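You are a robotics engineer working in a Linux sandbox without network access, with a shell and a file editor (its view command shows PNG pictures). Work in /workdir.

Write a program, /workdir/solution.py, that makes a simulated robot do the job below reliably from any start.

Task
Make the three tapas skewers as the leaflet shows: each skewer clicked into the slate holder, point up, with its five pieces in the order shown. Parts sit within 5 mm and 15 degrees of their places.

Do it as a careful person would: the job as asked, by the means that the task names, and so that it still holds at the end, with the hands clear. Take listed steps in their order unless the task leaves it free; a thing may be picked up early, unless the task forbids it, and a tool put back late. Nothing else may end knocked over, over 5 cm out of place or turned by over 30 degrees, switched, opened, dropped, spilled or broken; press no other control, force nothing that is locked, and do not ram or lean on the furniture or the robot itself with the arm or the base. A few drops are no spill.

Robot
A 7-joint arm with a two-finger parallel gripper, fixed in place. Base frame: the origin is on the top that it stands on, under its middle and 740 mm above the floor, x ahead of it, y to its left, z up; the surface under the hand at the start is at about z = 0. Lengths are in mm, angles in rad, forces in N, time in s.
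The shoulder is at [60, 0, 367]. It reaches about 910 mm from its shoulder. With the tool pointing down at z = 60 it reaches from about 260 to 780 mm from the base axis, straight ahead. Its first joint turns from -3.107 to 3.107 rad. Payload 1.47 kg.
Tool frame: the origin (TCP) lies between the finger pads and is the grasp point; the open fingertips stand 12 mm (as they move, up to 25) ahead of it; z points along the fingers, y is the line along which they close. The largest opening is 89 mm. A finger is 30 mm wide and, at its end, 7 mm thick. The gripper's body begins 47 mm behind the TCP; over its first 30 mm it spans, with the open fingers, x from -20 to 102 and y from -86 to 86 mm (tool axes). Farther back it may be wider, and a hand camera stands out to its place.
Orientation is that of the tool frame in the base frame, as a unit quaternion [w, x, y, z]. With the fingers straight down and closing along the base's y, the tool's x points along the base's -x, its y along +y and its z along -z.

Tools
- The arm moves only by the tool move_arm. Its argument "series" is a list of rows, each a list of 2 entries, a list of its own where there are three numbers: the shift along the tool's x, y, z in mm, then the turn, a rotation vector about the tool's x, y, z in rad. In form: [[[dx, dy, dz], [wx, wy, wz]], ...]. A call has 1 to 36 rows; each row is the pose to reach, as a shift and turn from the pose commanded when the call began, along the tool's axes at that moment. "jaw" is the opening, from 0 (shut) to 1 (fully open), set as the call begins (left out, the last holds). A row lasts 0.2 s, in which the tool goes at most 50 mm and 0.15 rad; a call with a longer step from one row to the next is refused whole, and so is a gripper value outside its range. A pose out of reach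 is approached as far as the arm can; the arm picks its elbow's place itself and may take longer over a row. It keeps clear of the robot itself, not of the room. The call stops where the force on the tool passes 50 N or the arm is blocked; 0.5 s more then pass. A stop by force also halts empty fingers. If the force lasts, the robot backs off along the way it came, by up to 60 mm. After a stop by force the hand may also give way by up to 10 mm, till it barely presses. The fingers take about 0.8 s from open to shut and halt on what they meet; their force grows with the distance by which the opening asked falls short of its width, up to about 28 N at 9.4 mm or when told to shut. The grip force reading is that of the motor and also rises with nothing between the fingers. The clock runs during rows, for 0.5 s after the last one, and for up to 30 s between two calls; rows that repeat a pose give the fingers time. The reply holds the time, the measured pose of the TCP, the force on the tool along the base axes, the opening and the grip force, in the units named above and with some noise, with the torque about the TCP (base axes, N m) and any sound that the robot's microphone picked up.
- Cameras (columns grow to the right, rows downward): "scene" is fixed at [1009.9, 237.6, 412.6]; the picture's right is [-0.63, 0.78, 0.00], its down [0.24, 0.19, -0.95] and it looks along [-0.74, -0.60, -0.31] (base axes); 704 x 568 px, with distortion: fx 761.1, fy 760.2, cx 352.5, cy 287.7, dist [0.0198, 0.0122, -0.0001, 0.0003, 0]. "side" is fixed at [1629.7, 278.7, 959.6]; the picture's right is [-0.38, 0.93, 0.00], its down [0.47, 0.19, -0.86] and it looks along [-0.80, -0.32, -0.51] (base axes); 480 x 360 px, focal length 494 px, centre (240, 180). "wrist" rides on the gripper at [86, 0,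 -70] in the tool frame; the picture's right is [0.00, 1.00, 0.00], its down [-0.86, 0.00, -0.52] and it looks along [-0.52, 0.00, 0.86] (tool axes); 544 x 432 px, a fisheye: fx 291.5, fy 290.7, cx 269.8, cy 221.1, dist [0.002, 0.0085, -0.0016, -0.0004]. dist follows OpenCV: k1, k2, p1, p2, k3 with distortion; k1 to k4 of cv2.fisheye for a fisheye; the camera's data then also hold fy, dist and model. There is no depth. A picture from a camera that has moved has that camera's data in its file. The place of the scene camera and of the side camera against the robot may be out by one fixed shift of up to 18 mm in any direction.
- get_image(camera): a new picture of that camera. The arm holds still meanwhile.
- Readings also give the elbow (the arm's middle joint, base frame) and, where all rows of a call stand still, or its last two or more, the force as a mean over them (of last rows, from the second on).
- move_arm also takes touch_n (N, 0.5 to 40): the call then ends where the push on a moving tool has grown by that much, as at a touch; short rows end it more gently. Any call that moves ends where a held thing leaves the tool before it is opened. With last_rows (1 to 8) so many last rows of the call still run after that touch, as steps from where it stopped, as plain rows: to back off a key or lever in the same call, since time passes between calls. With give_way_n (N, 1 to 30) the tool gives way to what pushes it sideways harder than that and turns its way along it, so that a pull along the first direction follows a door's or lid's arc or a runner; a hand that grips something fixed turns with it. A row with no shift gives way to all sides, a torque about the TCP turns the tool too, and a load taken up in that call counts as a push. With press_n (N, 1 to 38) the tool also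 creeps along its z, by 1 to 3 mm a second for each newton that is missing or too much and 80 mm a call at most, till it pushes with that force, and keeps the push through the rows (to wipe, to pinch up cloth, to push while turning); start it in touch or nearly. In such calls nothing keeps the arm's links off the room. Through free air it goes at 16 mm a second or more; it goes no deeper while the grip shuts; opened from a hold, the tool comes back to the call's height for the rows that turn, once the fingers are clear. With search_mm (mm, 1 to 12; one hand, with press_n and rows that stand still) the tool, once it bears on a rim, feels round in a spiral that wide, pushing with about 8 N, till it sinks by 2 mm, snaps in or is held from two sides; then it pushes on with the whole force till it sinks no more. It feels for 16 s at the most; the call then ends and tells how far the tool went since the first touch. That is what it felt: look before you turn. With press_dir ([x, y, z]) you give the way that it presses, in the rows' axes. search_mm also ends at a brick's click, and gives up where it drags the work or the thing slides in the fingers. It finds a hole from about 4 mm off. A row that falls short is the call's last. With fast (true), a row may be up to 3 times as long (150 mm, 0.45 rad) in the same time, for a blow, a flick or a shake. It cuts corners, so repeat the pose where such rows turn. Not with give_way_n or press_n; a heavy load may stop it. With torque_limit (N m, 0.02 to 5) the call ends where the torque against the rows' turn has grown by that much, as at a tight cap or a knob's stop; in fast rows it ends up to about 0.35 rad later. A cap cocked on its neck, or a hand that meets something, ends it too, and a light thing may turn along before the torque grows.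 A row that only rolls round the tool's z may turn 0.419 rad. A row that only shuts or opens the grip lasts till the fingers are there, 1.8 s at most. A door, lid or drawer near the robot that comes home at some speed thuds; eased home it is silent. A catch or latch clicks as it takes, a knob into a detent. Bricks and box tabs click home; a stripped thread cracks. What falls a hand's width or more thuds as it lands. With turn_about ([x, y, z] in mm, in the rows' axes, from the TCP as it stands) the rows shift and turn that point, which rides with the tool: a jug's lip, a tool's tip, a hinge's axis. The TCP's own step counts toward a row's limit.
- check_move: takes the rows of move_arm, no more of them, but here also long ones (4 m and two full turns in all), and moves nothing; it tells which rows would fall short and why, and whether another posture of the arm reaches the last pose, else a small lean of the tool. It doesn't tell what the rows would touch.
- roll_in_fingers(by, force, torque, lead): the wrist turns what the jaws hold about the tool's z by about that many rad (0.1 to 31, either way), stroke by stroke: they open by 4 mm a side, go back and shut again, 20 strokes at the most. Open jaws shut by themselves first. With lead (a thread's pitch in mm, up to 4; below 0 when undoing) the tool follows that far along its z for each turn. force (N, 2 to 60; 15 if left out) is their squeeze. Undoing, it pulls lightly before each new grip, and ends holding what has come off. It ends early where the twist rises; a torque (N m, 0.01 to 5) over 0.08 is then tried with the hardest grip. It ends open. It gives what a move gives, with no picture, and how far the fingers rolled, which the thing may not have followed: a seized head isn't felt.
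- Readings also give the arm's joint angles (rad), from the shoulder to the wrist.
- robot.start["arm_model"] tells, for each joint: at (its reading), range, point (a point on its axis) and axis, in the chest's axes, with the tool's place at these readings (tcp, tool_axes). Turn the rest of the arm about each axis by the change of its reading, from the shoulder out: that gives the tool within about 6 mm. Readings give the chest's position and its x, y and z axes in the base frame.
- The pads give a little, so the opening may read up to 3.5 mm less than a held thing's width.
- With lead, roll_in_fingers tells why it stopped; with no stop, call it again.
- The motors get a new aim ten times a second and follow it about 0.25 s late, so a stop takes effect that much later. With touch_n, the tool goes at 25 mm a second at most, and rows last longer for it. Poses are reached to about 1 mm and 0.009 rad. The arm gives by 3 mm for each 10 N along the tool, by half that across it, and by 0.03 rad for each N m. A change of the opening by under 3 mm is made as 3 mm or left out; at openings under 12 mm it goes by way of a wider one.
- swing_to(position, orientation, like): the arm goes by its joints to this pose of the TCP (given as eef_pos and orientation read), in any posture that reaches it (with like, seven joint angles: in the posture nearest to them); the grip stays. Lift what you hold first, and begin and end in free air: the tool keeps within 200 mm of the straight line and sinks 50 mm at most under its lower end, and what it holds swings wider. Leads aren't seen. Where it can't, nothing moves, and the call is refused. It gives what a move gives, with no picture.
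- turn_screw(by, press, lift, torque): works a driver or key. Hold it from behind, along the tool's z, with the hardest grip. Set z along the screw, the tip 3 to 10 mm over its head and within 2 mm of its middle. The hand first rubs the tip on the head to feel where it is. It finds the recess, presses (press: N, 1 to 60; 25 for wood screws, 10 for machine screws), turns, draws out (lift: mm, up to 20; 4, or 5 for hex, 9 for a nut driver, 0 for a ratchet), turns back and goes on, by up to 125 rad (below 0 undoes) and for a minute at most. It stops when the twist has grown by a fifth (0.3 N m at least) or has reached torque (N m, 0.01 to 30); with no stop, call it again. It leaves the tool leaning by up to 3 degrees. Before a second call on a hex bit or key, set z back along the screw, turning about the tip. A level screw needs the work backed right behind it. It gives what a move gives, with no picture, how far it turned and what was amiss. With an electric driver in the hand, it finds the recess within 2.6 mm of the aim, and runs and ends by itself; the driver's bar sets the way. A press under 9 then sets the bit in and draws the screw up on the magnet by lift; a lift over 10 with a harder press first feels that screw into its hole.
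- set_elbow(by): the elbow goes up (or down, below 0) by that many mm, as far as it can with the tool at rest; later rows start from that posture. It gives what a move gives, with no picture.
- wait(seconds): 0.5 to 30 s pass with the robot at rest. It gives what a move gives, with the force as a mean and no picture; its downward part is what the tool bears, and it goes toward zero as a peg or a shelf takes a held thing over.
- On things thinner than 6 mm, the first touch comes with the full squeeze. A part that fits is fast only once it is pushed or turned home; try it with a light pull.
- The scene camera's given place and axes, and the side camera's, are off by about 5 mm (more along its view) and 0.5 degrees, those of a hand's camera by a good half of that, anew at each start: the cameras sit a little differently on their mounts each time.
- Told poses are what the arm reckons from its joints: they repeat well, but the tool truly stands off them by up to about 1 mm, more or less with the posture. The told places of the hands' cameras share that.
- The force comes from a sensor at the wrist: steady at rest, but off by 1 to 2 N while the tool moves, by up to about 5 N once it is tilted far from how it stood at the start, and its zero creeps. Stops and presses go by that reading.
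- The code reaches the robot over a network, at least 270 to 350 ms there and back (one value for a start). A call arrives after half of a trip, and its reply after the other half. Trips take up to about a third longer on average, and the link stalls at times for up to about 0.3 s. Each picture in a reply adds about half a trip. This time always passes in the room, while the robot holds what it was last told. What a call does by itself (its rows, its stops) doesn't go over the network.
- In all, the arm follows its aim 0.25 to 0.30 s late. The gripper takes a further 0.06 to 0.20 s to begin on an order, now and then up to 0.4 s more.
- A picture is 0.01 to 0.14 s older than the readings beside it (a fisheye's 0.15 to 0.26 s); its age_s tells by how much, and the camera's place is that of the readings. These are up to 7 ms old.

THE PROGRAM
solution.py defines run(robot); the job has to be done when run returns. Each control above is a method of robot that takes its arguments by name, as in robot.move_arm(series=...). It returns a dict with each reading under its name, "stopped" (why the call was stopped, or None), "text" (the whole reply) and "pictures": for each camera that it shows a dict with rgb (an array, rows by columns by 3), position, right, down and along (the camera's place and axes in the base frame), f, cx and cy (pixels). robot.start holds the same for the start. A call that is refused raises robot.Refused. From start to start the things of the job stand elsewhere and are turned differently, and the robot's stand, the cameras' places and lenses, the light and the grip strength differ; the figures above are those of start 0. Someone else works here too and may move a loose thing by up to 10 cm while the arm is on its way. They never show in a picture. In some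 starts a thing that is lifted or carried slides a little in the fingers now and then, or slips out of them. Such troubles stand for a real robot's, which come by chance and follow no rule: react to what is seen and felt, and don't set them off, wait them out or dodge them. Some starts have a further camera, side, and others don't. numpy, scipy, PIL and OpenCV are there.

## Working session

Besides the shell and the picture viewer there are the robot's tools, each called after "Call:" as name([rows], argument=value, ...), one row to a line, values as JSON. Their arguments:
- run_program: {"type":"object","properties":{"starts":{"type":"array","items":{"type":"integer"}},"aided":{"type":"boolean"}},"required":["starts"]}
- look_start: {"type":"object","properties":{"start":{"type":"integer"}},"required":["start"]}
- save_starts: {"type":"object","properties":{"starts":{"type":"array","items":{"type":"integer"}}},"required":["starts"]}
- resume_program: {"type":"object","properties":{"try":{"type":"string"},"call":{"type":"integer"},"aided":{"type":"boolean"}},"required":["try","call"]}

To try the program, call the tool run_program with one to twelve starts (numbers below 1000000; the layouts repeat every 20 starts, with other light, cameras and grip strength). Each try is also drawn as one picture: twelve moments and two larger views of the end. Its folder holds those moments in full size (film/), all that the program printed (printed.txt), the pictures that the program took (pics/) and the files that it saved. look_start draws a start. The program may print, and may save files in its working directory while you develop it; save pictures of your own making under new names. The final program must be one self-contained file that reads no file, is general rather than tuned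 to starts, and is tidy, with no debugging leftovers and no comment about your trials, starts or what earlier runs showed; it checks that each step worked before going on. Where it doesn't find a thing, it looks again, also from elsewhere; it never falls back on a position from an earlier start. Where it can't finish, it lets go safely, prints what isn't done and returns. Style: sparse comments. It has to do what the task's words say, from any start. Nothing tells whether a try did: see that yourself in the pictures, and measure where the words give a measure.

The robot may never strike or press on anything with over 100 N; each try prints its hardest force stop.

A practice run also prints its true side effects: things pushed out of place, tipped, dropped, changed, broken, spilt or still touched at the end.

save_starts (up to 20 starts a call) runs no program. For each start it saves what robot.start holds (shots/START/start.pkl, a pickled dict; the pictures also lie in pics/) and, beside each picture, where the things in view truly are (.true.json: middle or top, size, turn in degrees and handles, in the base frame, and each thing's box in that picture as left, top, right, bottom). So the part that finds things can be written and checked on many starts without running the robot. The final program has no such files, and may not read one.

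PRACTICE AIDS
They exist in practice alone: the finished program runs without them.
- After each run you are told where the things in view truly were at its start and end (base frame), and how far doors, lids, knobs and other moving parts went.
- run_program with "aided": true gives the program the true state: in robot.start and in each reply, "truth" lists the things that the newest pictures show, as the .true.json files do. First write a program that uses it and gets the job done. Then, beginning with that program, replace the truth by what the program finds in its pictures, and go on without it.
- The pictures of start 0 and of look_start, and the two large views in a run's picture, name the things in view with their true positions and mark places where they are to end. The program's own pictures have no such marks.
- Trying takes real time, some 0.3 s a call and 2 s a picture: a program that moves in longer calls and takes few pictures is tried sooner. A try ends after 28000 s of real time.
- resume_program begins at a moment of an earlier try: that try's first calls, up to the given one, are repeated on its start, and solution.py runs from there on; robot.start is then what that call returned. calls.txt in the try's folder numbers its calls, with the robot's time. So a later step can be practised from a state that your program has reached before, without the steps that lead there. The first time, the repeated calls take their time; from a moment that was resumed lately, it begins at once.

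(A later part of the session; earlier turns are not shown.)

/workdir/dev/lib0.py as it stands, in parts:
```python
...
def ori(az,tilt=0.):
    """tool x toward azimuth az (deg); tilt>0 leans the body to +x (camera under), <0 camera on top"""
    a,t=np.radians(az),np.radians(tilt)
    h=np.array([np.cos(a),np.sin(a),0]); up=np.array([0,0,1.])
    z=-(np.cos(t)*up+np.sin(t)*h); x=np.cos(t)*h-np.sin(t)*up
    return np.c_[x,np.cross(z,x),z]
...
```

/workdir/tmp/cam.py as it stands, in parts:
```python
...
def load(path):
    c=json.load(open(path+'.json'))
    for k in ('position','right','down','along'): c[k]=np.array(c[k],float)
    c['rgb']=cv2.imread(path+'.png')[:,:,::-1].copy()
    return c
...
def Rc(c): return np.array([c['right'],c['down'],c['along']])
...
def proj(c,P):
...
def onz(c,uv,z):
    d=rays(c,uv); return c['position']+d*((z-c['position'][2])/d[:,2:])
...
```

Call:
run_program(starts=[0,10], aided=true)

```text
start 0: the program ran to its end; ended at 48 s after 29 calls; force stops 0; side effects: none; picture: runs/004_start0/film.png
truly, at the start (base frame, mm): slate skewer holder middle [275.0, -280.0, 16.0], turned 180.0 degrees; gherkin chunk middle [148.0, -392.0, 8.0], turned 160.0 degrees; pearl onion middle [471.0, -172.0, 14.0], turned 180.0 degrees; cherry tomato middle [63.0, -345.0, 16.0], turned 139.0 degrees; black olive middle [473.0, -235.0, 15.0], turned 180.0 degrees; green olive middle [269.0, -397.0, 13.0], turned 99.0 degrees; chorizo slice middle [77.0, -245.0, 10.0], turned 180.0 degrees; cheese cube middle [71.0, -180.0, 12.0], turned 180.0 degrees; green olive middle [545.0, -300.0, 17.0], turned -163.0 degrees; cheese cube middle [3.0, -180.0, 12.0], turned -163.0 degrees; cherry tomato middle [10.0, -380.0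, 16.0], turned -163.0 degrees; chorizo slice middle [9.0, -245.0, 10.0], turned -163.0 degrees; pearl onion middle [539.0, -172.0, 14.0], turned -163.0 degrees; gherkin chunk middle [11.0, -315.0, 12.0], turned -163.0 degrees; green olive middle [609.0, -300.0, 17.0], turned -146.0 degrees; black olive middle [547.0, -235.0, 15.0], turned -163.0 degrees
truly, at the end (base frame, mm): slate skewer holder middle [275.0, -280.0, 16.0], turned 180.0 degrees; gherkin chunk middle [148.0, -392.0, 8.0], turned 160.0 degrees; pearl onion middle [471.0, -172.0, 14.0], turned 180.0 degrees; cherry tomato middle [63.0, -345.0, 16.0], turned 139.0 degrees; black olive middle [473.0, -235.0, 15.0], turned 180.0 degrees; green olive middle [269.0, -397.0, 13.0], turned 99.0 degrees; chorizo slice middle [77.0, -245.0, 10.0], turned 180.0 degrees; cheese cube middle [71.0, -180.0, 12.0], turned 180.0 degrees; green olive middle [545.0, -300.0, 17.0], turned -163.0 degrees; cheese cube middle [3.0, -180.0, 12.0], turned -163.0 degrees; cherry tomato middle [10.0, -380.0, 16.0], turned -163.0 degrees; chorizo slice middle [9.0, -245.0, 10.0], turned -163.0 degrees; pearl onion middle [539.0, -172.0, 14.0], turned -163.0 degrees; gherkin chunk middle [11.0, -315.0, 12.0], turned -163.0 degrees; green olive middle [609.0, -300.0, 17.0], turned -146.0 degrees; black olive middle [547.0, -235.0, 15.0], turned -163.0 degrees
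.6 p [ 250.3 -289.8  148.6] err [0.15 0.05 0.26] [ 0.17 -6.18 -0.14] F [0.8, 0.2, 0.3] T [-0.02, 0.14, 0.02] open 88.9 0.0 q [-0.627, 0.155, -0.606, 2.484, 0.726, 0.925, -2.588] stop None pics []
go  t 18.6 p [ 240.1 -264.8  148.8] err [0.24 0.2  0.46] [ 3.86 -0.31  1.04] F [0.2, 0.3, -0.4] T [-0.01, 0.0, -0.03] open 88.9 0.0 q [-0.571, -0.161, -0.564, 2.854, 1.127, 0.429, -2.182] stop None pics []
go  t 21.3 p [ 302.7 -264.7  150.1] err [-0.04  0.3  -0.22] [ 2. -4.  2.] F [0.1, 0.1, 0.2] T [-0.03, 0.01, -0.01] open 88.9 0.1 q [-0.665, -0.007, -0.166, 2.648, 0.005, 0.499, -0.836] stop None pics []
go  t 25.6 p [ 250.4 -240.1  148.5] err [0.25 0.05 0.16] [2.98 1.44 0.09] F [0.4, 0.2, -0.5] T [-0.04, -0.01, -0.03] open 88.9 0.1 q [-1.553, -0.232, 0.895, 2.866, 2.34, 0.14, -2.155] stop None pics []
go  t 28.7 p [ 274.6 -254.6  172.9] err [-0.4  -0.14  0.6 ] [-0.77 -6.06 -1.8 ] F [0.2, 0.1, -0.1] T [-0.02, 0.01, 0.0] open 88.9 0.1 q [-2.782, -0.211, 2.142, 2.417, 2.88, -0.415, -1.95] stop None pics []
go  t 31.8 p [ 300.  -240.3  168. ] err [ 0.43  0.13 -0.33] [ 1.   -1.7   1.13] F [0.4, 0.1, 0.7] T [0.01, -0.03, 0.0] open 88.9 0.1 q [-2.862, -0.635, 2.306, 2.075, 3.081, -0.773, -1.227] stop None pics []
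go  t 35.3 p [ 275.3 -264.6  282.1] err [0.3 0.4 0.1] [0.52 0.31 2.22] F [0.3, 0.2, -0.6] T [-0.06, -0.03, -0.03] open 88.9 0.1 q [-2.503, 0.733, 2.194, 2.655, 1.876, -0.984, -1.587] stop None pics []
go  t 38.4 p [ 276.  -262.6  281.9] err [ 1.   2.4 -0.1] [  -1.23    1.29 -175.1 ] F [0.5, 0.2, -0.4] T [0.01, 0.04, -0.01] open 88.9 0.1 q [-2.142, 1.831, 2.189, 2.407, 1.819, -1.651, -3.06] stop None pics []
go  t 39.5 p [ 277.1 -262.1  282.9] err [2.1 2.9 0.9] [   -0.01    -0.7  -1398.8 ] F [0.3, 0.3, -0.3] T [0.0, 0.02, -0.03] open 88.9 0.1 q [-2.138, 1.827, 2.19, 2.405, 1.82, -1.651, -3.054] stop None pics []
go  t 41.2 p [ 239.7 -144.3  270.1] err [201.18 149.25  11.78] [   -0.41    -1.25 -1136.5 ] F [0.3, 0.3, -0.3] T [-0.02, 0.01, -0.03] open 88.9 0.1 q [-2.412, 1.576, 2.372, 2.92, 2.032, -1.321, -2.461] stop None pics []
go  t 43.8 p [ 312.5 -303.9  270.2] err [-222.5    -5.93   11.88] [   -0.14     1.57 -1481.48] F [0.3, 0.2, -0.4] T [-0.01, 0.03, -0.02] open 88.9 0.0 q [-2.037, 1.833, 2.136, 2.253, 1.676, -1.651, -3.06] stop None pics []
go  t 47.4 p [381.7  81.6 269.7] err [223.18 275.15  11.38] [   -3.82     0.11 -1479.8 ] F [0.4, 0.2, -0.5] T [-0.02, -0.01, -0.05] open 88.9 0.2 q [-1.084, 0.466, 1.979, 2.567, 1.97, -1.059, -1.021] stop None pics []

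start 10: the program ran to its end; ended at 42 s after 29 calls; force stops 0; side effects: none; picture: runs/004_start10/film.png
truly, at the start (base frame, mm): slate skewer holder middle [175.0, -280.0, 16.0], turned 180.0 degrees; gherkin chunk middle [68.0, -400.0, 8.0], turned -73.0 degrees; pearl onion middle [371.0, -172.0, 14.0], turned 180.0 degrees; cherry tomato middle [1.0, -332.0, 16.0], turned -102.0 degrees; black olive middle [373.0, -235.0, 15.0], turned 180.0 degrees; green olive middle [195.0, -419.0, 13.0], turned 11.0 degrees; chorizo slice middle [-23.0, -245.0, 10.0], turned 180.0 degrees; cheese cube middle [-29.0, -180.0, 12.0], turned 180.0 degrees; green olive middle [445.0, -300.0, 17.0], turned -163.0 degrees; cheese cube middle [-97.0, -180.0, 12.0], turned -163.0 degrees; cherry tomato middle [-90.0, -380.0, 16.0], turned -163.0 degrees; chorizo slice middle [-91.0, -245.0, 10.0], turned -163.0 degrees; pearl onion middle [439.0, -172.0, 14.0], turned -163.0 degrees; gherkin chunk middle [-89.0, -315.0, 12.0], turned -163.0 degrees; green olive middle [509.0, -300.0, 17.0], turned -146.0 degrees; black olive middle [447.0, -235.0, 15.0], turned -163.0 degrees
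truly, at the end (base frame, mm): slate skewer holder middle [175.0, -280.0, 16.0], turned 180.0 degrees; gherkin chunk middle [68.0, -400.0, 8.0], turned -73.0 degrees; pearl onion middle [371.0, -172.0, 14.0], turned 180.0 degrees; cherry tomato middle [1.0, -332.0, 16.0], turned -102.0 degrees; black olive middle [373.0, -235.0, 15.0], turned 180.0 degrees; green olive middle [195.0, -419.0, 13.0], turned 11.0 degrees; chorizo slice middle [-23.0, -245.0, 10.0], turned 180.0 degrees; cheese cube middle [-29.0, -180.0, 12.0], turned 180.0 degrees; green olive middle [445.0, -300.0, 17.0], turned -163.0 degrees; cheese cube middle [-97.0, -180.0, 12.0], turned -163.0 degrees; cherry tomato middle [-90.0, -380.0, 16.0], turned -163.0 degrees; chorizo slice middle [-91.0, -245.0, 10.0], turned -163.0 degrees; pearl onion middle [439.0, -172.0, 14.0], turned -163.0 degrees; gherkin chunk middle [-89.0, -315.0, 12.0], turned -163.0 degrees; green olive middle [509.0, -300.0, 17.0], turned -146.0 degrees; black olive middle [447.0, -235.0, 15.0], turned -163.0 degrees
 [0.01, -0.04, 0.01] open 88.8 0.1 q [-1.471, -0.398, 0.241, 3.156, -1.651, 0.031, -1.114] stop None pics []
go  t 19.1 p [ 163.6 -192.3  124.6] err [ 23.74  72.7  -23.74] [-791.69  566.81 1107.17] F [0.1, 0.0, 0.0] T [0.0, -0.01, 0.0] open 88.8 0.1 q [-0.925, -0.328, -0.468, 3.072, -2.574, 0.099, -0.117] stop None pics []
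go  t 20.7 p [ 163.6 -192.2  124.5] err [-39.14  72.8  -25.82] [-468.63  127.42 1254.72] F [0.2, 0.1, -0.3] T [-0.02, -0.01, -0.01] open 88.8 0.0 q [-0.929, -0.326, -0.463, 3.072, -2.569, 0.099, -0.12] stop None pics []
go  t 23.8 p [ 124.  -233.4  134. ] err [-26.15   6.75 -14.34] [-468.81  120.83 1254.81] F [0.1, 0.2, -0.1] T [-0.04, 0.0, -0.03] open 88.8 0.0 q [0.133, -0.574, -2.199, 2.62, -2.77, -0.41, 0.066] stop None pics []
go  t 26.4 p [ 138.5 -210.4  148.1] err [-36.5   44.06 -24.2 ] [-485.26  127.88 1405.27] F [-0.1, 0.0, -0.1] T [-0.02, -0.04, -0.01] open 88.8 0.1 q [-0.56, -0.675, -1.983, 3.005, -2.552, -0.105, 0.056] stop None pics []
go  t 28.8 p [ 135.5 -205.   144. ] err [-64.07  35.43 -24.33] [-318.96  330.22 1963.79] F [0.1, 0.1, 0.1] T [-0.01, -0.01, -0.02] open 88.8 0.1 q [-0.63, -0.812, -1.951, 2.988, -3.026, -0.075, 0.684] stop None pics []
go  t 32.1 p [ 159.9 -173.5  256.1] err [-15.1  91.5 -25.9] [-320.28  332.94 1964.76] F [-0.1, -0.1, -0.3] T [-0.01, -0.02, 0.0] open 88.8 0.0 q [-0.812, -0.386, -0.644, 2.635, -2.944, -0.834, 0.569] stop None pics []
go  t 34.8 p [ 159.9 -173.2  255.9] err [-15.1  91.8 -26.1] [-345.99  266.37 1665.22] F [-0.1, 0.1, 0.0] T [-0.01, -0.01, 0.01] open 88.8 0.1 q [-1.897, -0.218, 0.852, 2.463, -3.06, -0.984, 0.009] stop None pics []
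go  t 35.8 p [ 159.9 -173.2  255.8] err [-15.1  91.8 -26.2] [-390.29   18.41  458.28] F [-0.1, -0.1, 0.0] T [0.02, -0.02, 0.0] open 88.8 0.2 q [-1.897, -0.218, 0.85, 2.463, -3.06, -0.984, 0.01] stop None pics []
go  t 37.6 p [  43.3 -251.2  263.7] err [104.78  42.35   5.38] [-396.94   55.54  669.07] F [0.1, 0.0, 0.0] T [-0.01, 0.02, 0.0] open 88.8 0.0 q [-3.056, -0.094, 1.374, 2.29, -3.056, -1.002, -0.332] stop None pics []
go  t 39.4 p [  75.8 -227.1  257.1] err [-359.2    70.87   -1.22] [-392.88  -33.03  194.9 ] F [-0.4, 0.0, 0.0] T [0.0, -0.05, -0.01] open 88.8 0.1 q [-2.822, -0.278, 1.176, 2.396, -2.887, -0.995, -0.456] stop None pics []
go  t 41.3 p [ -20.2 -219.7  247.7] err [-78.72 -26.15 -10.62] [-402.12   44.98  580.13] F [0.0, 0.1, -0.1] T [-0.01, 0.01, 0.0] open 88.8 0.0 q [-3.061, -0.096, 1.101, 2.372, -3.06, -0.948, -0.527] stop None pics []
```

```bash
cd /workdir; cat > dev/kin.py <<'E'
import numpy as np
from scipy.spatial.transform import Rotation as Rot
def turn(axis, angle):
    x, y, z = axis
    k = np.array([[0, -z, y], [z, 0, -x], [-y, x, 0]])
    return np.eye(3) + np.sin(angle) * k + (1 - np.cos(angle)) * k @ k
class Kinematics:
    def __init__(self, start):
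        m = start['arm_model']
        chest = np.array(start['chest position'])
        self.at = np.array(m['at'])
        self.low, self.high = np.array(m['range']).T
        self.points = np.array(m['point']) + chest
        self.axes = np.array([a / np.linalg.norm(a) for a in np.array(m['axis'])])
        self.tcp = np.array(m['tcp']) + chest
        self.tool = Rot.from_matrix(np.array(m['tool_axes']).T).as_matrix()
    def forward(self, q):
        R, t, points, axes = np.eye(3), np.zeros(3), [], []
        for p, a, d in zip(self.points, self.axes, q - self.at):
            points.append(R @ p + t); axes.append(R @ a)
            step = turn(a, d)
            t = t + R @ (p - step @ p); R = R @ step
        return R @ self.tcp + t, R @ self.tool, np.array(points), np.array(axes)
    def solve(self, p, R, q, rest=None, n=40):
        q=np.array(q,float)
        for i in range(n):
            fp, fR, points, axes = self.forward(q)
            err = np.r_[(p - fp) / 300, Rot.from_matrix(R @ fR.T).as_rotvec()]
            J = np.r_[np.cross(axes, fp - points).T / 300, axes.T]
            inv = J.T @ np.linalg.inv(J @ J.T + 1e-3 * np.eye(6))
            dq = inv @ err
            if rest is not None and i<n-5:
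                g=np.zeros(7); g[2]=rest-q[2]
                dq+=(np.eye(7)-inv@J)@g
            q = q + dq * min(1, 0.4 / np.abs(dq).max())
        return q, np.linalg.norm(err)
E
cat > tmp/k.py <<'E'
import sys; sys.path.insert(0,'dev')
from kin import *; from lib0 import *
k=Kinematics(pickle.load(open('shots/0/start.pkl','rb')))
print(k.forward(np.array([-0.627, 0.155, -0.606, 2.484, 0.726, 0.925, -2.588]))[0], k.forward(np.array([-1.084, 0.466, 1.979, 2.567, 1.97, -1.059, -1.021]))[0])
print(k.forward(np.zeros(7)))
for tilt in (0,-40):
  for P in ([105,-280,90],[105,-280,220],[205,-280,90],[395,-330,90],[71,-180,35],[-29,-180,35],[121,-180,35],[-97,-180,35],[9,-245,35],[60,-430,35],[270,-410,30],[471,-172,35],[659,-350,35],[680,-447,75],[375,-397,75]):
    a0=np.arctan2(P[1],P[0]-60); s=''
    for rel in range(-180,181,30):
        az=np.degrees(a0)-rel
        q,e=k.solve(np.array(P),ori(az,0),[a0,0,0,2.3,0,0.8,np.radians(rel)],0,15)
        for t in np.linspace(0,tilt,4)[1:]: q,e=k.solve(np.array(P),ori(az,t),q,0,15)
        s+=f' {int(az%360):3d}:'+('   ---       ' if e>0.003 else f'{q[3]:.1f},{q[5]:4.1f},{q[6]:4.1f}')
    print(tilt,P,s)
E
python3 tmp/k.py
```

```text
[ 250.73 -290.46  148.79] [382.22  81.29 269.82]
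(array([ -40.81,   -0.17, 1249.32]), array([[-1., -0.,  0.],
       [ 0., -1.,  0.],
       [ 0.,  0.,  1.]]), array([[  60.2 ,   -0.2 ,  367.  ],
       [  60.2 ,   -0.2 ,  367.  ],
       [  60.25,   -0.18,  659.96],
       [ 112.73,   -0.19,  659.99],
       [  35.2 ,   -0.16, 1002.47],
       [  35.2 ,   -0.16, 1002.47],
       [ -40.81,   -0.15, 1099.52]]), array([[ 0.,  0.,  1.],
       [ 0.,  1.,  0.],
       [ 0.,  0.,  1.],
       [ 0.,  1., -0.],
       [ 0.,  0.,  1.],
       [ 0.,  1., -0.],
       [ 0.,  0.,  1.]]))
0 [105, -280, 90]   99:2.9, 0.2,-3.1  69:2.9, 0.2,-2.6  39:2.9, 0.2,-2.1   9:2.9, 0.2,-1.6 339:2.9, 0.2,-1.0 309:2.9, 0.2,-0.5 279:2.9, 0.2,-0.0 249:2.9, 0.2, 0.5 219:2.9, 0.2, 1.0 189:2.9, 0.2, 1.6 159:2.9, 0.2, 2.1 129:2.9, 0.2, 2.6  99:2.9, 0.2, 3.1
0 [105, -280, 220]   99:2.8, 0.8,-3.1  69:2.8, 0.8,-2.6  39:2.8, 0.8,-2.1   9:2.8, 0.8,-1.6 339:2.8, 0.8,-1.0 309:2.8, 0.8,-0.5 279:2.8, 0.8,-0.0 249:2.8, 0.8, 0.5 219:2.8, 0.8, 1.0 189:2.8, 0.8, 1.6 159:2.8, 0.8, 2.1 129:2.8, 0.8, 2.6  99:2.8, 0.8, 3.1
0 [205, -280, 90]  117:2.8, 0.2,-3.1  87:2.8, 0.2,-2.6  57:2.8, 0.2,-2.1  27:2.8, 0.2,-1.6 357:2.8, 0.2,-1.0 327:2.8, 0.2,-0.5 297:2.8, 0.2,-0.0 267:2.8, 0.2, 0.5 237:2.8, 0.2, 1.0 207:2.8, 0.2, 1.6 177:2.8, 0.2, 2.1 147:2.8, 0.2, 2.6 117:2.8, 0.2, 3.1
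0 [395, -330, 90]  135:2.2, 0.5,-3.1 105:2.2, 0.5,-2.6  75:2.2, 0.5,-2.1  45:2.2, 0.5,-1.6  15:2.2, 0.5,-1.0 345:2.2, 0.5,-0.5 315:2.2, 0.5,-0.0 285:2.2, 0.5, 0.5 255:2.2, 0.5, 1.0 225:2.2, 0.5, 1.6 195:2.2, 0.5, 2.1 165:2.2, 0.5, 2.6 135:2.2, 0.5, 3.1
0 [71, -180, 35]   93:3.2,-0.3,-3.1  63:3.2,-0.3,-2.6  33:3.2,-0.3,-2.1   3:3.2,-0.3,-1.6 333:3.2,-0.3,-1.0 303:3.2,-0.3,-0.5 273:3.2,-0.3,-0.0 243:3.2,-0.3, 0.5 213:3.2,-0.3, 1.0 183:3.2,-0.3, 1.6 153:3.2,-0.3, 2.1 123:3.2,-0.3, 2.6  93:3.2,-0.3, 3.1
0 [-29, -180, 35]   63:3.1,-0.2,-3.1  33:3.1,-0.2,-2.6   3:3.1,-0.2,-2.1 333:3.1,-0.2,-1.6 303:3.1,-0.2,-1.0 273:3.1,-0.2,-0.5 243:3.1,-0.2,-0.0 213:3.1,-0.2, 0.5 183:3.1,-0.2, 1.0 153:3.1,-0.2, 1.6 123:3.1,-0.2, 2.1  93:3.1,-0.2, 2.6  63:3.1,-0.2, 3.1
0 [121, -180, 35]  108:3.1,-0.3,-3.1  78:3.1,-0.3,-2.6  48:3.1,-0.3,-2.1  18:3.1,-0.3,-1.6 348:3.1,-0.3,-1.0 318:3.1,-0.3,-0.5 288:3.1,-0.3,-0.0 258:3.1,-0.3, 0.5 228:3.1,-0.3, 1.0 198:3.1,-0.3, 1.6 168:3.1,-0.3, 2.1 138:3.1,-0.3, 2.6 108:3.1,-0.3, 3.1
0 [-97, -180, 35]   48:3.0,-0.1,-3.1  18:3.0,-0.1,-2.6 348:3.0,-0.1,-2.1 318:3.0,-0.1,-1.6 288:3.0,-0.1,-1.0 258:3.0,-0.1,-0.5 228:3.0,-0.1,-0.0 198:3.0,-0.1, 0.5 168:3.0,-0.1, 1.0 138:3.0,-0.1, 1.6 108:3.0,-0.1, 2.1  78:3.0,-0.1, 2.6  48:3.0,-0.1, 3.1
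0 [9, -245, 35]   78:3.0,-0.1,-3.1  48:3.0,-0.1,-2.6  18:3.0,-0.1,-2.1 348:3.0,-0.1,-1.6 318:3.0,-0.1,-1.0 288:3.0,-0.1,-0.5 258:3.0,-0.1,-0.0 228:3.0,-0.1, 0.5 198:3.0,-0.1, 1.0 168:3.0,-0.1, 1.6 138:3.0,-0.1, 2.1 108:3.0,-0.1, 2.6  78:3.0,-0.1, 3.1
0 [60, -430, 35]   90:2.4, 0.3,-3.1  60:2.4, 0.3,-2.6  30:2.4, 0.3,-2.1   0:2.4, 0.3,-1.6 330:2.4, 0.3,-1.0 300:2.4, 0.3,-0.5 270:2.4, 0.3,-0.0 240:2.4, 0.3, 0.5 210:2.4, 0.3, 1.0 180:2.4, 0.3, 1.6 150:2.4, 0.3, 2.1 120:2.4, 0.3, 2.6  90:2.4, 0.3, 3.1
0 [270, -410, 30]  117:2.2, 0.3,-3.1  87:2.2, 0.3,-2.6  57:2.2, 0.3,-2.1  27:2.2, 0.3,-1.6 357:2.2, 0.3,-1.0 327:2.2, 0.3,-0.5 297:2.2, 0.3,-0.0 267:2.2, 0.3, 0.5 237:2.2, 0.3, 1.0 207:2.2, 0.3, 1.6 177:2.2, 0.3, 2.1 147:2.2, 0.3, 2.6 117:2.2, 0.3, 3.1
0 [471, -172, 35]  157:2.3, 0.3,-3.1 127:2.3, 0.3,-2.6  97:2.3, 0.3,-2.1  67:2.3, 0.3,-1.6  37:2.3, 0.3,-1.0   7:2.3, 0.3,-0.5 337:2.3, 0.3, 0.0 307:2.3, 0.3, 0.5 277:2.3, 0.3, 1.0 247:2.3, 0.3, 1.6 217:2.3, 0.3, 2.1 187:2.3, 0.3, 2.6 157:2.3, 0.3, 3.1
0 [659, -350, 35]  149:1.0, 1.0,-3.1 119:1.0, 1.0,-2.6  89:1.0, 1.0,-2.1  59:1.0, 1.0,-1.6  29:1.0, 1.0,-1.0 359:1.0, 1.0,-0.5 329:1.0, 1.0, 0.0 299:1.0, 1.0, 0.5 269:1.0, 1.0, 1.0 239:1.0, 1.0, 1.6 209:1.0, 1.0, 2.1 179:1.0, 1.0, 2.6 149:1.0, 1.0, 3.1
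0 [680, -447, 75]  144:   ---        114:   ---         84:   ---         54:   ---         24:   ---        354:   ---        324:   ---        294:   ---        264:   ---        234:   ---        204:   ---        174:   ---        144:   ---       
0 [375, -397, 75]  128:2.1, 0.5,-3.1  98:2.1, 0.5,-2.6  68:2.1, 0.5,-2.1  38:2.1, 0.5,-1.6   8:2.1, 0.5,-1.0 338:2.1, 0.5,-0.5 308:2.1, 0.5,-0.0 278:2.1, 0.5, 0.5 248:2.1, 0.5, 1.0 218:2.1, 0.5, 1.6 188:2.1, 0.5, 2.1 158:2.1, 0.5, 2.6 128:2.1, 0.5, 3.1
-40 [105, -280, 90]   99:2.3, 1.1,-3.1  69:2.3, 1.1,-3.0  39:2.5, 1.0,-2.9   9:2.7, 0.8,-2.8 339:2.8, 0.7,-2.9 309:2.9, 0.6,-3.0 279:3.1,-1.5,-0.0 249:2.9, 0.6, 3.0 219:2.8, 0.7, 2.9 189:2.7, 0.8, 2.8 159:2.5, 1.0, 2.9 129:2.3, 1.1, 3.0  99:2.3, 1.1, 3.1
-40 [105, -280, 220]   99:2.2, 1.5,-3.1  69:2.3, 1.4,-2.9  39:2.5, 1.3,-2.7   9:2.7, 1.1,-2.5 339:2.9, 0.9,-2.2 309:3.2, 0.4,-1.6 279:3.4,-0.0,-0.0 249:3.2, 0.4, 1.6 219:2.9, 0.9, 2.2 189:2.7, 1.1, 2.5 159:2.5, 1.3, 2.7 129:2.3, 1.4, 2.9  99:2.2, 1.5, 3.1
-40 [205, -280, 90]  117:2.2, 1.2,-3.1  87:2.2, 1.1,-3.0  57:2.4, 1.0,-2.8  27:2.6, 0.8,-2.8 357:2.7, 0.7,-2.8 327:3.0,-1.0,-0.5 297:3.0,-1.3,-0.0 267:3.0,-1.0, 0.5 237:2.7, 0.7, 2.8 207:2.6, 0.8, 2.8 177:2.4, 1.0, 2.8 147:2.2, 1.1, 3.0 117:2.2, 1.2, 3.1
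-40 [395, -330, 90]  135:1.4, 1.5,-3.1 105:1.5, 1.4,-2.9  75:1.8, 1.2,-2.6  45:2.0, 0.9,-2.5  15:2.3, 0.7,-2.5 345:2.5,-0.6,-0.2 315:2.6,-0.8,-0.0 285:2.5,-0.6, 0.2 255:2.3, 0.7, 2.5 225:2.0, 0.9, 2.5 195:1.8, 1.2, 2.6 165:1.5, 1.4, 2.9 135:1.4, 1.5, 3.1
-40 [71, -180, 35]   93:2.6, 0.8,-3.1  63:2.6, 0.8,-3.1  33:2.7, 0.7,-3.1   3:2.9, 0.4,-2.0 333:2.9,-0.4,-0.9 303:3.1,-1.2,-1.3 273:3.0,-2.1,-0.0 243:3.1,-1.2, 1.3 213:2.9,-0.4, 0.9 183:2.9, 0.4, 2.0 153:2.7, 0.7, 3.1 123:2.6, 0.8, 3.1  93:2.6, 0.8, 3.1
-40 [-29, -180, 35]   63:2.5, 0.8,-3.1  33:2.6, 0.8,-3.1   3:2.7, 0.7,-3.1 333:2.9, 0.4,-2.0 303:2.8,-0.5,-0.9 273:3.1,-1.2,-1.2 243:3.0,-2.0,-0.0 213:3.1,-1.2, 1.1 183:2.8,-0.5, 0.9 153:2.9, 0.4, 2.0 123:2.7, 0.7, 3.1  93:2.6, 0.8, 3.1  63:2.5, 0.8, 3.1
-40 [121, -180, 35]  108:2.6, 0.8,-3.1  78:2.6, 0.8,-3.1  48:2.7, 0.7,-3.1  18:2.9, 0.4,-2.0 348:2.8,-0.5,-0.9 318:3.1,-1.2,-1.2 288:3.0,-2.1,-0.0 258:3.1,-1.2, 1.2 228:2.8,-0.5, 0.9 198:2.9, 0.4, 2.0 168:2.7, 0.7, 3.1 138:2.6, 0.8, 3.1 108:2.6, 0.8, 3.1
-40 [-97, -180, 35]   48:2.4, 0.9,-3.1  18:2.4, 0.9,-3.1 348:2.6, 0.8,-3.0 318:2.8, 0.4,-2.0 288:2.7,-0.6,-0.7 258:3.0,-1.2,-0.9 228:3.0,-1.8,-0.0 198:3.0,-1.2, 0.9 168:2.8,-0.6, 0.7 138:2.8, 0.4, 2.0 108:2.6, 0.8, 3.0  78:2.4, 0.9, 3.1  48:2.4, 0.9, 3.1
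-40 [9, -245, 35]   78:2.4, 0.9,-3.1  48:2.4, 0.9,-3.1  18:2.5, 0.8,-3.0 348:2.7, 0.4,-2.0 318:2.7,-0.6,-0.6 288:3.0,-1.2,-0.9 258:3.0,-1.8,-0.0 228:3.0,-1.2, 0.9 198:2.7,-0.6, 0.6 168:2.7, 0.4, 2.0 138:2.5, 0.8, 3.0 108:2.4, 0.9, 3.1  78:2.4, 0.9, 3.1
-40 [60, -430, 35]   90:1.6, 1.3,-3.1  60:1.7, 1.3,-2.9  30:1.9, 1.1,-2.7   0:2.1, 0.8,-2.7 330:2.3, 0.7,-2.8 300:2.5,-0.8,-0.2 270:2.6,-1.0,-0.0 240:2.5,-0.8, 0.2 210:2.3, 0.7, 2.8 180:2.1, 0.8, 2.7 150:1.9, 1.1, 2.7 120:1.7, 1.3, 2.9  90:1.6, 1.3, 3.1
-40 [270, -410, 30]  117:1.4, 1.4,-3.1  87:1.5, 1.3,-2.9  57:1.7, 1.1,-2.7  27:2.0, 0.9,-2.6 357:2.2, 0.7,-2.7 327:2.4,-0.8,-0.2 297:2.5,-1.0,-0.0 267:2.4,-0.8, 0.2 237:2.2, 0.7, 2.7 207:2.0, 0.9, 2.6 177:1.7, 1.1, 2.7 147:1.5, 1.3, 2.9 117:1.4, 1.4, 3.1
-40 [471, -172, 35]  157:1.5, 1.4,-3.1 127:1.6, 1.3,-2.9  97:1.8, 1.1,-2.7  67:2.1, 0.9,-2.7  37:2.3, 0.7,-2.7   7:2.5,-0.8,-0.2 337:2.6,-1.0, 0.0 307:2.5,-0.8, 0.2 277:2.3, 0.7, 2.7 247:2.1, 0.9, 2.7 217:1.8, 1.1, 2.7 187:1.6, 1.3, 2.9 157:1.5, 1.4, 3.1
-40 [659, -350, 35]  149:   ---        119:   ---         89:   ---         59:   ---         29:1.3, 0.8,-2.0 359:1.5, 0.3,-2.0 329:1.7,-0.3,-0.0 299:1.5, 0.3, 2.0 269:1.3, 0.8, 2.0 239:   ---        209:   ---        179:   ---        149:   ---       
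-40 [680, -447, 75]  144:   ---        114:   ---         84:   ---         54:   ---         24:0.8, 0.9,-1.7 354:-0.5, 1.0,-0.8 324:-0.6, 0.8, 0.0 294:-0.5, 1.0, 0.8 264:0.8, 0.9, 1.7 234:   ---        204:   ---        174:   ---        144:   ---       
-40 [375, -397, 75]  128:1.1, 1.6,-3.1  98:1.3, 1.5,-2.8  68:1.6, 1.3,-2.6  38:1.9, 1.0,-2.5   8:2.1, 0.7,-2.5 338:2.3,-0.6,-0.0 308:2.5,-0.7,-0.0 278:2.3,-0.6, 0.0 248:2.1, 0.7, 2.5 218:1.9, 1.0, 2.5 188:1.6, 1.3, 2.6 158:1.3, 1.5, 2.8 128:1.1, 1.6, 3.1
```

```bash
cd /workdir; cut -c1-60,150-260 runs/004_start0/printed.txt | head -4; grep -o "q \[.*\]" runs/004_start0/printed.txt | head -5; cat > tmp/cal.py <<'E'
import sys,glob; sys.path.insert(0,'tmp'); sys.path.insert(0,'dev')
from cam import *
from lib0 import *
from scipy.optimize import least_squares
def blob(c,P,dark=False):
    S=4;w=14
    u,v=np.meshgrid(np.arange(-w*S,w*S+1)/S,np.arange(-w*S,w*S+1)/S)
    G=P+np.dstack([u,v,0*u]); m=proj(c,G).astype(np.float32)
    im=cv2.remap(c['rgb'].astype(np.float32),m[...,0],m[...,1],cv2.INTER_CUBIC)
    bg=np.median(im.reshape(-1,3),0); d=cv2.GaussianBlur(np.linalg.norm(im-bg,axis=2),(0,0),1.5)
    n,lab,st,ce=cv2.connectedComponentsWithStats((d>0.5*np.percentile(d,93)).astype(np.uint8))
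    i=1+np.argmin([np.hypot(*(ce[k]-w*S))+ (1e3 if st[k,4]<500 else 0) for k in range(1,n)])
    Q=P+np.r_[(ce[i]-w*S)/S,0]
    return proj(c,Q),2*np.sqrt(st[i,4]/np.pi)/S
def corr(c,x):
    c=dict(c); A=Rc(c).T; c['position']=c['position']+A@x[3:6]; A=A@Rot.from_rotvec(x[:3]/1000).as_matrix()
    c['right'],c['down'],c['along']=A.T; return c
if __name__=='__main__':
  fs=sorted(glob.glob('runs/004_start0/pics/*wrist.png'))[1:11]
  cs=[load(f[:-4]) for f in fs]
  D=np.array([[345,-252,32],[275,-252,32],[205,-252,32],[345,-280,32],[275,-280,32],[205,-280,32.]])
  obs=[[blob(c,P) for P in D] for c in cs]
  print(np.array([[o[1] for o in r] for r in obs]))
  U=np.array([[o[0] for o in r] for r in obs])
  def res(x,sel,n=3): 
      return np.concatenate([(proj(corr(cs[i],x),x[6:].reshape(-1,3))-U[i,:n]).ravel() for i in sel])
  for sel in (range(10),[1,2,3,5,6],[0,1,2,3,4,5,6],[1,3,5,8]):
      r=least_squares(lambda x:np.r_[res(x,sel),x[:3]/5*.3,x[3:6]/3*.3],np.r_[np.zeros(6),D[:3].ravel()])
      print(r.x, np.std(res(r.x,sel)))
      if len(sel)==10:
          print(res(r.x,sel).reshape(10,-1)); x=r.x
          for i in sel: print(onz(corr(cs[i],x),U[i],32)[:,:2].ravel())
E
python3 tmp/cal.py
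```

```text
swing t 3.5 p [ 274.9 -297.2  358.4] err [-0.1  -0.62  0.09]14, -0.169, 1.93, 0.232, 1.669, -2.709] stop None pics []
go  t 6.5 p [ 274.9 -316.4  120.3] err [-0.1   0.32 -0.41] [, -0.159, 1.96, 0.361, 1.309, -2.943] stop None pics []
go  t 9.1 p [ 274.9 -264.5  134.9] err [-0.1   0.94  0.22] [ -0.161, 2.59, 0.197, 0.634, -2.669] stop None pics []
go  t 11.9 p [ 275.1 -189.8  127.6] err [0.1  0.05 0.09] [ 39, 0.253, 2.944, -1.344, 0.298, -0.963] stop None pics []
q [-0.935, 0.014, -0.169, 1.93, 0.232, 1.669, -2.709] stop None pics []
q [-0.988, 0.559, -0.159, 1.96, 0.361, 1.309, -2.943] stop None pics []
q [-0.77, 0.066, -0.161, 2.59, 0.197, 0.634, -2.669] stop None pics []
q [-0.941, -0.159, 0.253, 2.944, -1.344, 0.298, -0.963] stop None pics []
q [-0.627, 0.155, -0.606, 2.484, 0.726, 0.925, -2.588] stop None pics []
[[12.53 12.32 12.47 11.94 12.03 12.21]
 [12.32 12.32 12.41 12.92 12.8  12.96]
 [12.22 12.24 12.32 12.59 12.56 13.02]
 [12.3  12.29 12.33 12.37 12.4  12.85]
 [12.29 12.27 12.32 12.79 12.23 12.97]
 [12.33 12.24 12.33 12.85 12.51 12.98]
 [12.11 12.23 12.28 12.58 12.77 12.42]
 [12.27 12.27 12.25 12.86 12.5  12.88]
 [12.29 12.2  12.24 12.63 12.55 12.73]
 [12.16 12.24 12.3  12.66 12.48 12.71]]
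[  -5.76    1.29    5.7     1.81    1.9     1.58  346.27 -250.45   33.71  276.14 -250.26   33.43  205.94 -250.12   33.13] 0.2748109449388227
[[-0.04  0.21 -0.06  0.19 -0.03  0.12]
 [-0.28  0.11 -0.18  0.07  0.01  0.07]
 [ 0.18  0.16  0.19  0.11  0.29  0.14]
 [ 0.51  0.02  0.56 -0.12  0.36 -0.13]
 [-0.27  0.13 -0.17  0.06 -0.1  -0.07]
 [-0.52 -0.17 -0.51 -0.25 -0.52 -0.37]
 [ 0.16 -0.02  0.3   0.09  0.42  0.07]
 [-0.1   0.38 -0.03  0.43 -0.08  0.46]
 [-0.03  0.02  0.06  0.09  0.16  0.1 ]
 [-0.32 -0.54 -0.17 -0.55  0.14 -0.72]]
[ 346.61 -250.1   276.24 -249.94  205.79 -249.92  346.48 -280.14  276.17 -279.89  206.21 -279.8 ]
[ 347.11 -249.95  276.26 -249.87  205.52 -249.8   346.93 -280.31  276.28 -280.2   205.73 -279.95]
[ 346.76 -250.86  276.   -250.61  205.29 -250.35  346.58 -280.74  276.01 -280.47  205.43 -280.35]
[ 346.83 -252.73  275.73 -252.33  204.93 -251.81  346.66 -282.47  275.95 -282.12  205.01 -281.51]
[ 347.04 -250.39  276.25 -250.2   205.57 -250.12  346.82 -280.52  276.41 -279.96  205.8  -280.12]
[ 346.66 -250.72  275.94 -250.53  205.26 -250.44  346.43 -280.88  276.06 -280.53  205.52 -280.47]
[ 345.89 -250.18  275.38 -249.89  204.93 -249.64  346.1  -280.27  275.64 -279.83  205.   -279.5 ]
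[ 346.98 -250.59  276.34 -250.4   205.78 -250.34  346.79 -280.72  276.4  -280.38  206.03 -280.31]
[ 346.78 -250.04  276.22 -249.97  205.77 -249.93  346.58 -280.21  276.2  -280.14  206.12 -279.97]
[ 346.97 -249.81  276.42 -249.74  206.19 -249.71  346.8  -279.89  276.51 -279.65  206.31 -279.56]
[  -3.69    2.01    4.49    1.64    2.42    1.12  346.28 -250.39   33.75  275.98 -250.29   33.48  205.58 -250.24   33.18] 0.255925166531566
[  -6.34    0.57    4.49    1.89    1.88    1.25  346.22 -250.4    33.74  275.98 -250.27   33.51  205.6  -250.21   33.24] 0.22709915231074476
[   1.1     5.34    4.01    0.88    3.46    2.07  345.98 -250.56   33.76  275.92 -250.53   33.57  205.96 -250.53   33.3 ] 0.1943101985855168
```

```bash
cd /workdir; cat > tmp/h2.py <<'E'
import sys,glob; sys.path.insert(0,'tmp'); sys.path.insert(0,'dev')
from cal import *
x=np.array([-5.76,1.29,5.7,1.81,1.9,1.58])
cs=[corr(load(f),x) for f in ['runs/003_start0/pics/022_wrist','runs/003_start0/pics/025_wrist','runs/003_start0/pics/020_wrist','runs/003_start0/pics/027_wrist','runs/002_start0/pics/028_wrist','runs/002_start0/pics/035_wrist','runs/002_start0/pics/000_wrist']]
def score(p,z):
    s=0
    for c in cs:
        d=p[:2]-c['position'][:2]; d/=np.linalg.norm(d); e=np.array([-d[1],d[0],0])
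        u,v=np.meshgrid(np.arange(-4,4.1,1),z)
        G=np.array([p[0],p[1],0])+u[...,None]*e+v[...,None]*[0,0,1]
        m=proj(c,G).astype(np.float32); im=cv2.remap(c['rgb'].astype(np.float32),m[...,0],m[...,1],cv2.INTER_CUBIC)+5
        f=np.log(im[...,0]/im[...,2]); s+=(f*np.exp(-u**2/8)).mean()
    return s
for x0 in (470,550,630):
  for z in (np.arange(50,80,2.),np.arange(100,140,2.)):
    best=max(((score(np.array([a,b]),z),a,b) for a in np.arange(x0-5,x0+5,.5) for b in np.arange(-400,-388,.5)))
    print(best)
E
python3 tmp/h2.py
```

```text
(np.float64(0.27674563759280146), np.float64(469.5), np.float64(-388.5))
(np.float64(0.6060465280024344), np.float64(469.5), np.float64(-388.5))
(np.float64(0.5986713952845522), np.float64(551.0), np.float64(-388.5))
(np.float64(1.0448268804353977), np.float64(550.5), np.float64(-388.5))
(np.float64(0.5771700842206682), np.float64(632.5), np.float64(-388.5))
(np.float64(0.7196672945392596), np.float64(632.5), np.float64(-388.5))/workdir/tmp/h2.py:12: RuntimeWarning: invalid value encountered in log
  f=np.log(im[...,0]/im[...,2]); s+=(f*np.exp(-u**2/8)).mean()
```

```bash
cd /workdir; sed -i 's/np.arange(-400,-388,.5)/np.arange(-394,-378,.5)/; s/cv2.INTER_CUBIC)+5/cv2.INTER_LINEAR)+5/' tmp/h2.py; python3 tmp/h2.py
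```

```text
(np.float64(0.39017499632046254), np.float64(470.5), np.float64(-384.5))
(np.float64(0.6632433375465594), np.float64(470.0), np.float64(-385.5))
(np.float64(0.6593658983349737), np.float64(550.5), np.float64(-385.0))
(np.float64(1.0853077118097698), np.float64(550.5), np.float64(-385.5))
(np.float64(0.6589995396620001), np.float64(627.5), np.float64(-378.5))
(np.float64(0.7117825491613442), np.float64(631.5), np.float64(-386.5))
```

```bash
cd /workdir; cat > dev/lib1.py <<'E'
import numpy as np, cv2, pickle
from scipy.spatial.transform import Rotation as Rot
np.set_printoptions(precision=1,suppress=True,linewidth=160)
LOG=open('log.txt','w')
def log(*a): print(*a,file=LOG); LOG.flush()
def q2R(q): return Rot.from_quat([q[1],q[2],q[3],q[0]]).as_matrix()
def R2q(R):
    q=Rot.from_matrix(R).as_quat(); return [float(q[3]),float(q[0]),float(q[1]),float(q[2])]
def ori(az,tilt=0.):
    a,t=np.radians(az),np.radians(tilt)
    h=np.array([np.cos(a),np.sin(a),0]); up=np.array([0,0,1.])
    z=-(np.cos(t)*up+np.sin(t)*h); x=np.cos(t)*h-np.sin(t)*up
    return np.c_[x,np.cross(z,x),z]
class Arm:
    def __init__(s,robot):
        s.r=robot; s.take(robot.start); s.goal=(s.p,s.R)
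    def take(s,rep):
        s.last=rep; s.p=np.array(rep['eef_pos']); s.R=q2R(rep['orientation'])
    def show(s,tag=''):
        r=s.last
        extra=[l for l in r['text'].split('\n') if l.split(':')[0] not in ('time_s','eef_pos','orientation','wrist_force','wrist_torque','opening','grasp_force','joint angles','elbow','chest position','chest axes',"joints allow a turn about the tool's z of")]
        log(tag,'t',r['time_s'],'p',s.p,'err',s.p-s.goal[0],(Rot.from_matrix(s.R@s.goal[1].T).as_rotvec()*1000).round(),'F',r['wrist_force'],'T',r['wrist_torque'],'o',r['opening'],r['grasp_force'],'q',np.array(r['joint angles']),r['stopped'] or '',extra or '')
    def go(s,p=None,R=None,step=45,hold=1,tag='',**kw):
        p=s.goal[0] if p is None else np.array(p,float); R=s.goal[1] if R is None else R
        w=Rot.from_matrix(s.R.T@R).as_rotvec(); d=s.R.T@(p-s.p)
        n=max(1,int(np.ceil(max(np.linalg.norm(d)/step,np.linalg.norm(w)/0.14))))
        rows=[[(d*k/n).tolist(),(w*k/n).tolist()] for k in range(1,n+1)]
        rows+=[rows[-1]]*hold
        rep=s.r.move_arm(series=rows,**kw)
        s.goal=(p,R); s.take(rep); s.show('go '+tag)
        return rep
    def still(s,n=1,tag='',**kw):
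        rep=s.r.move_arm(series=[[[0,0,0],[0,0,0]]]*n,**kw); s.take(rep); s.show('still '+tag); return rep
    def swing(s,p,R,like=None):
        kw={} if like is None else {'like':list(like)}
        rep=s.r.swing_to(position=[float(v) for v in p],orientation=R2q(R),**kw)
        s.goal=(np.array(p,float),R)
        s.take(rep); s.show('swing'); return rep
    def pic(s,cam='wrist'):
        return s.r.get_image(camera=cam)['pictures'][cam]
E
cat > dev/e4.py <<'E'
def run(robot):
    a=Arm(robot)
    R=ori(90,0)
    a.swing([470.6,-385.3,300],R,like=[-0.75,0.3,0,1.7,0,1.1,-2.3])
    for sx,hx in ((470.6,346.4),(550.6,276.0),(630.7,205.6)):
        a.go([sx,-385.3,240],jaw=0.25); a.pic()
        a.go([sx,-385.3,133]); a.pic()
        a.still(3,jaw=0,tag='close'); a.pic()
        a.go([sx,-385.3,160],step=10,tag='lift')
        a.go([sx,-385.3,330]); a.pic()
        a.go([hx,-280.3,330])
        a.go([hx,-280.3,168]); a.pic(); a.pic('scene')
        a.go([hx,-280.3,125],step=4,touch_n=4,tag='touch'); a.pic()
        a.still(10,press_n=15,tag='press15')
        a.still(10,press_n=25,tag='press25')
        a.still(10,press_n=36,tag='press36'); a.pic()
        a.go(a.p+[0,0,10],step=2,touch_n=3,tag='pull')
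        a.still(3,jaw=0.3,tag='open'); a.pic()
        a.go([hx,-280.3,260]); a.pic()
    a.pic('scene')
    print(open('log.txt').read()[-10:])
E
cat dev/lib1.py dev/e4.py > solution.py
```

```text
(no output)
```

Call:
run_program(starts=[0], aided=true)

```text
start 0: the program ran to its end; ended at 115 s after 74 calls; force stops 0; side effects: none; picture: runs/005_start0/film.png
truly, at the start (base frame, mm): slate skewer holder middle [275.0, -280.0, 16.0], turned 180.0 degrees; gherkin chunk middle [148.0, -392.0, 8.0], turned 160.0 degrees; pearl onion middle [471.0, -172.0, 14.0], turned 180.0 degrees; cherry tomato middle [63.0, -345.0, 16.0], turned 139.0 degrees; black olive middle [473.0, -235.0, 15.0], turned 180.0 degrees; green olive middle [269.0, -397.0, 13.0], turned 99.0 degrees; chorizo slice middle [77.0, -245.0, 10.0], turned 180.0 degrees; cheese cube middle [71.0, -180.0, 12.0], turned 180.0 degrees; green olive middle [545.0, -300.0, 17.0], turned -163.0 degrees; cheese cube middle [3.0, -180.0, 12.0], turned -163.0 degrees; cherry tomato middle [10.0, -380.0, 16.0], turned -163.0 degrees; chorizo slice middle [9.0, -245.0, 10.0], turned -163.0 degrees; pearl onion middle [539.0, -172.0, 14.0], turned -163.0 degrees; gherkin chunk middle [11.0, -315.0, 12.0], turned -163.0 degrees; green olive middle [609.0, -300.0, 17.0], turned -146.0 degrees; black olive middle [547.0, -235.0, 15.0], turned -163.0 degrees
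truly, at the end (base frame, mm): slate skewer holder middle [275.0, -280.0, 16.0], turned 180.0 degrees; gherkin chunk middle [148.0, -392.0, 8.0], turned 160.0 degrees; pearl onion middle [471.0, -172.0, 14.0], turned 180.0 degrees; cherry tomato middle [63.0, -345.0, 16.0], turned 139.0 degrees; black olive middle [473.0, -235.0, 15.0], turned 180.0 degrees; green olive middle [269.0, -397.0, 13.0], turned 99.0 degrees; chorizo slice middle [77.0, -245.0, 10.0], turned 180.0 degrees; cheese cube middle [71.0, -180.0, 12.0], turned 180.0 degrees; green olive middle [545.0, -300.0, 17.0], turned -163.0 degrees; cheese cube middle [3.0, -180.0, 12.0], turned -163.0 degrees; cherry tomato middle [10.0, -380.0, 16.0], turned -163.0 degrees; chorizo slice middle [9.0, -245.0, 10.0], turned -163.0 degrees; pearl onion middle [539.0, -172.0, 14.0], turned -163.0 degrees; gherkin chunk middle [11.0, -315.0, 12.0], turned -163.0 degrees; green olive middle [609.0, -300.0, 17.0], turned -146.0 degrees; black olive middle [547.0, -235.0, 15.0], turned -163.0 degrees
9 -2.5]
```

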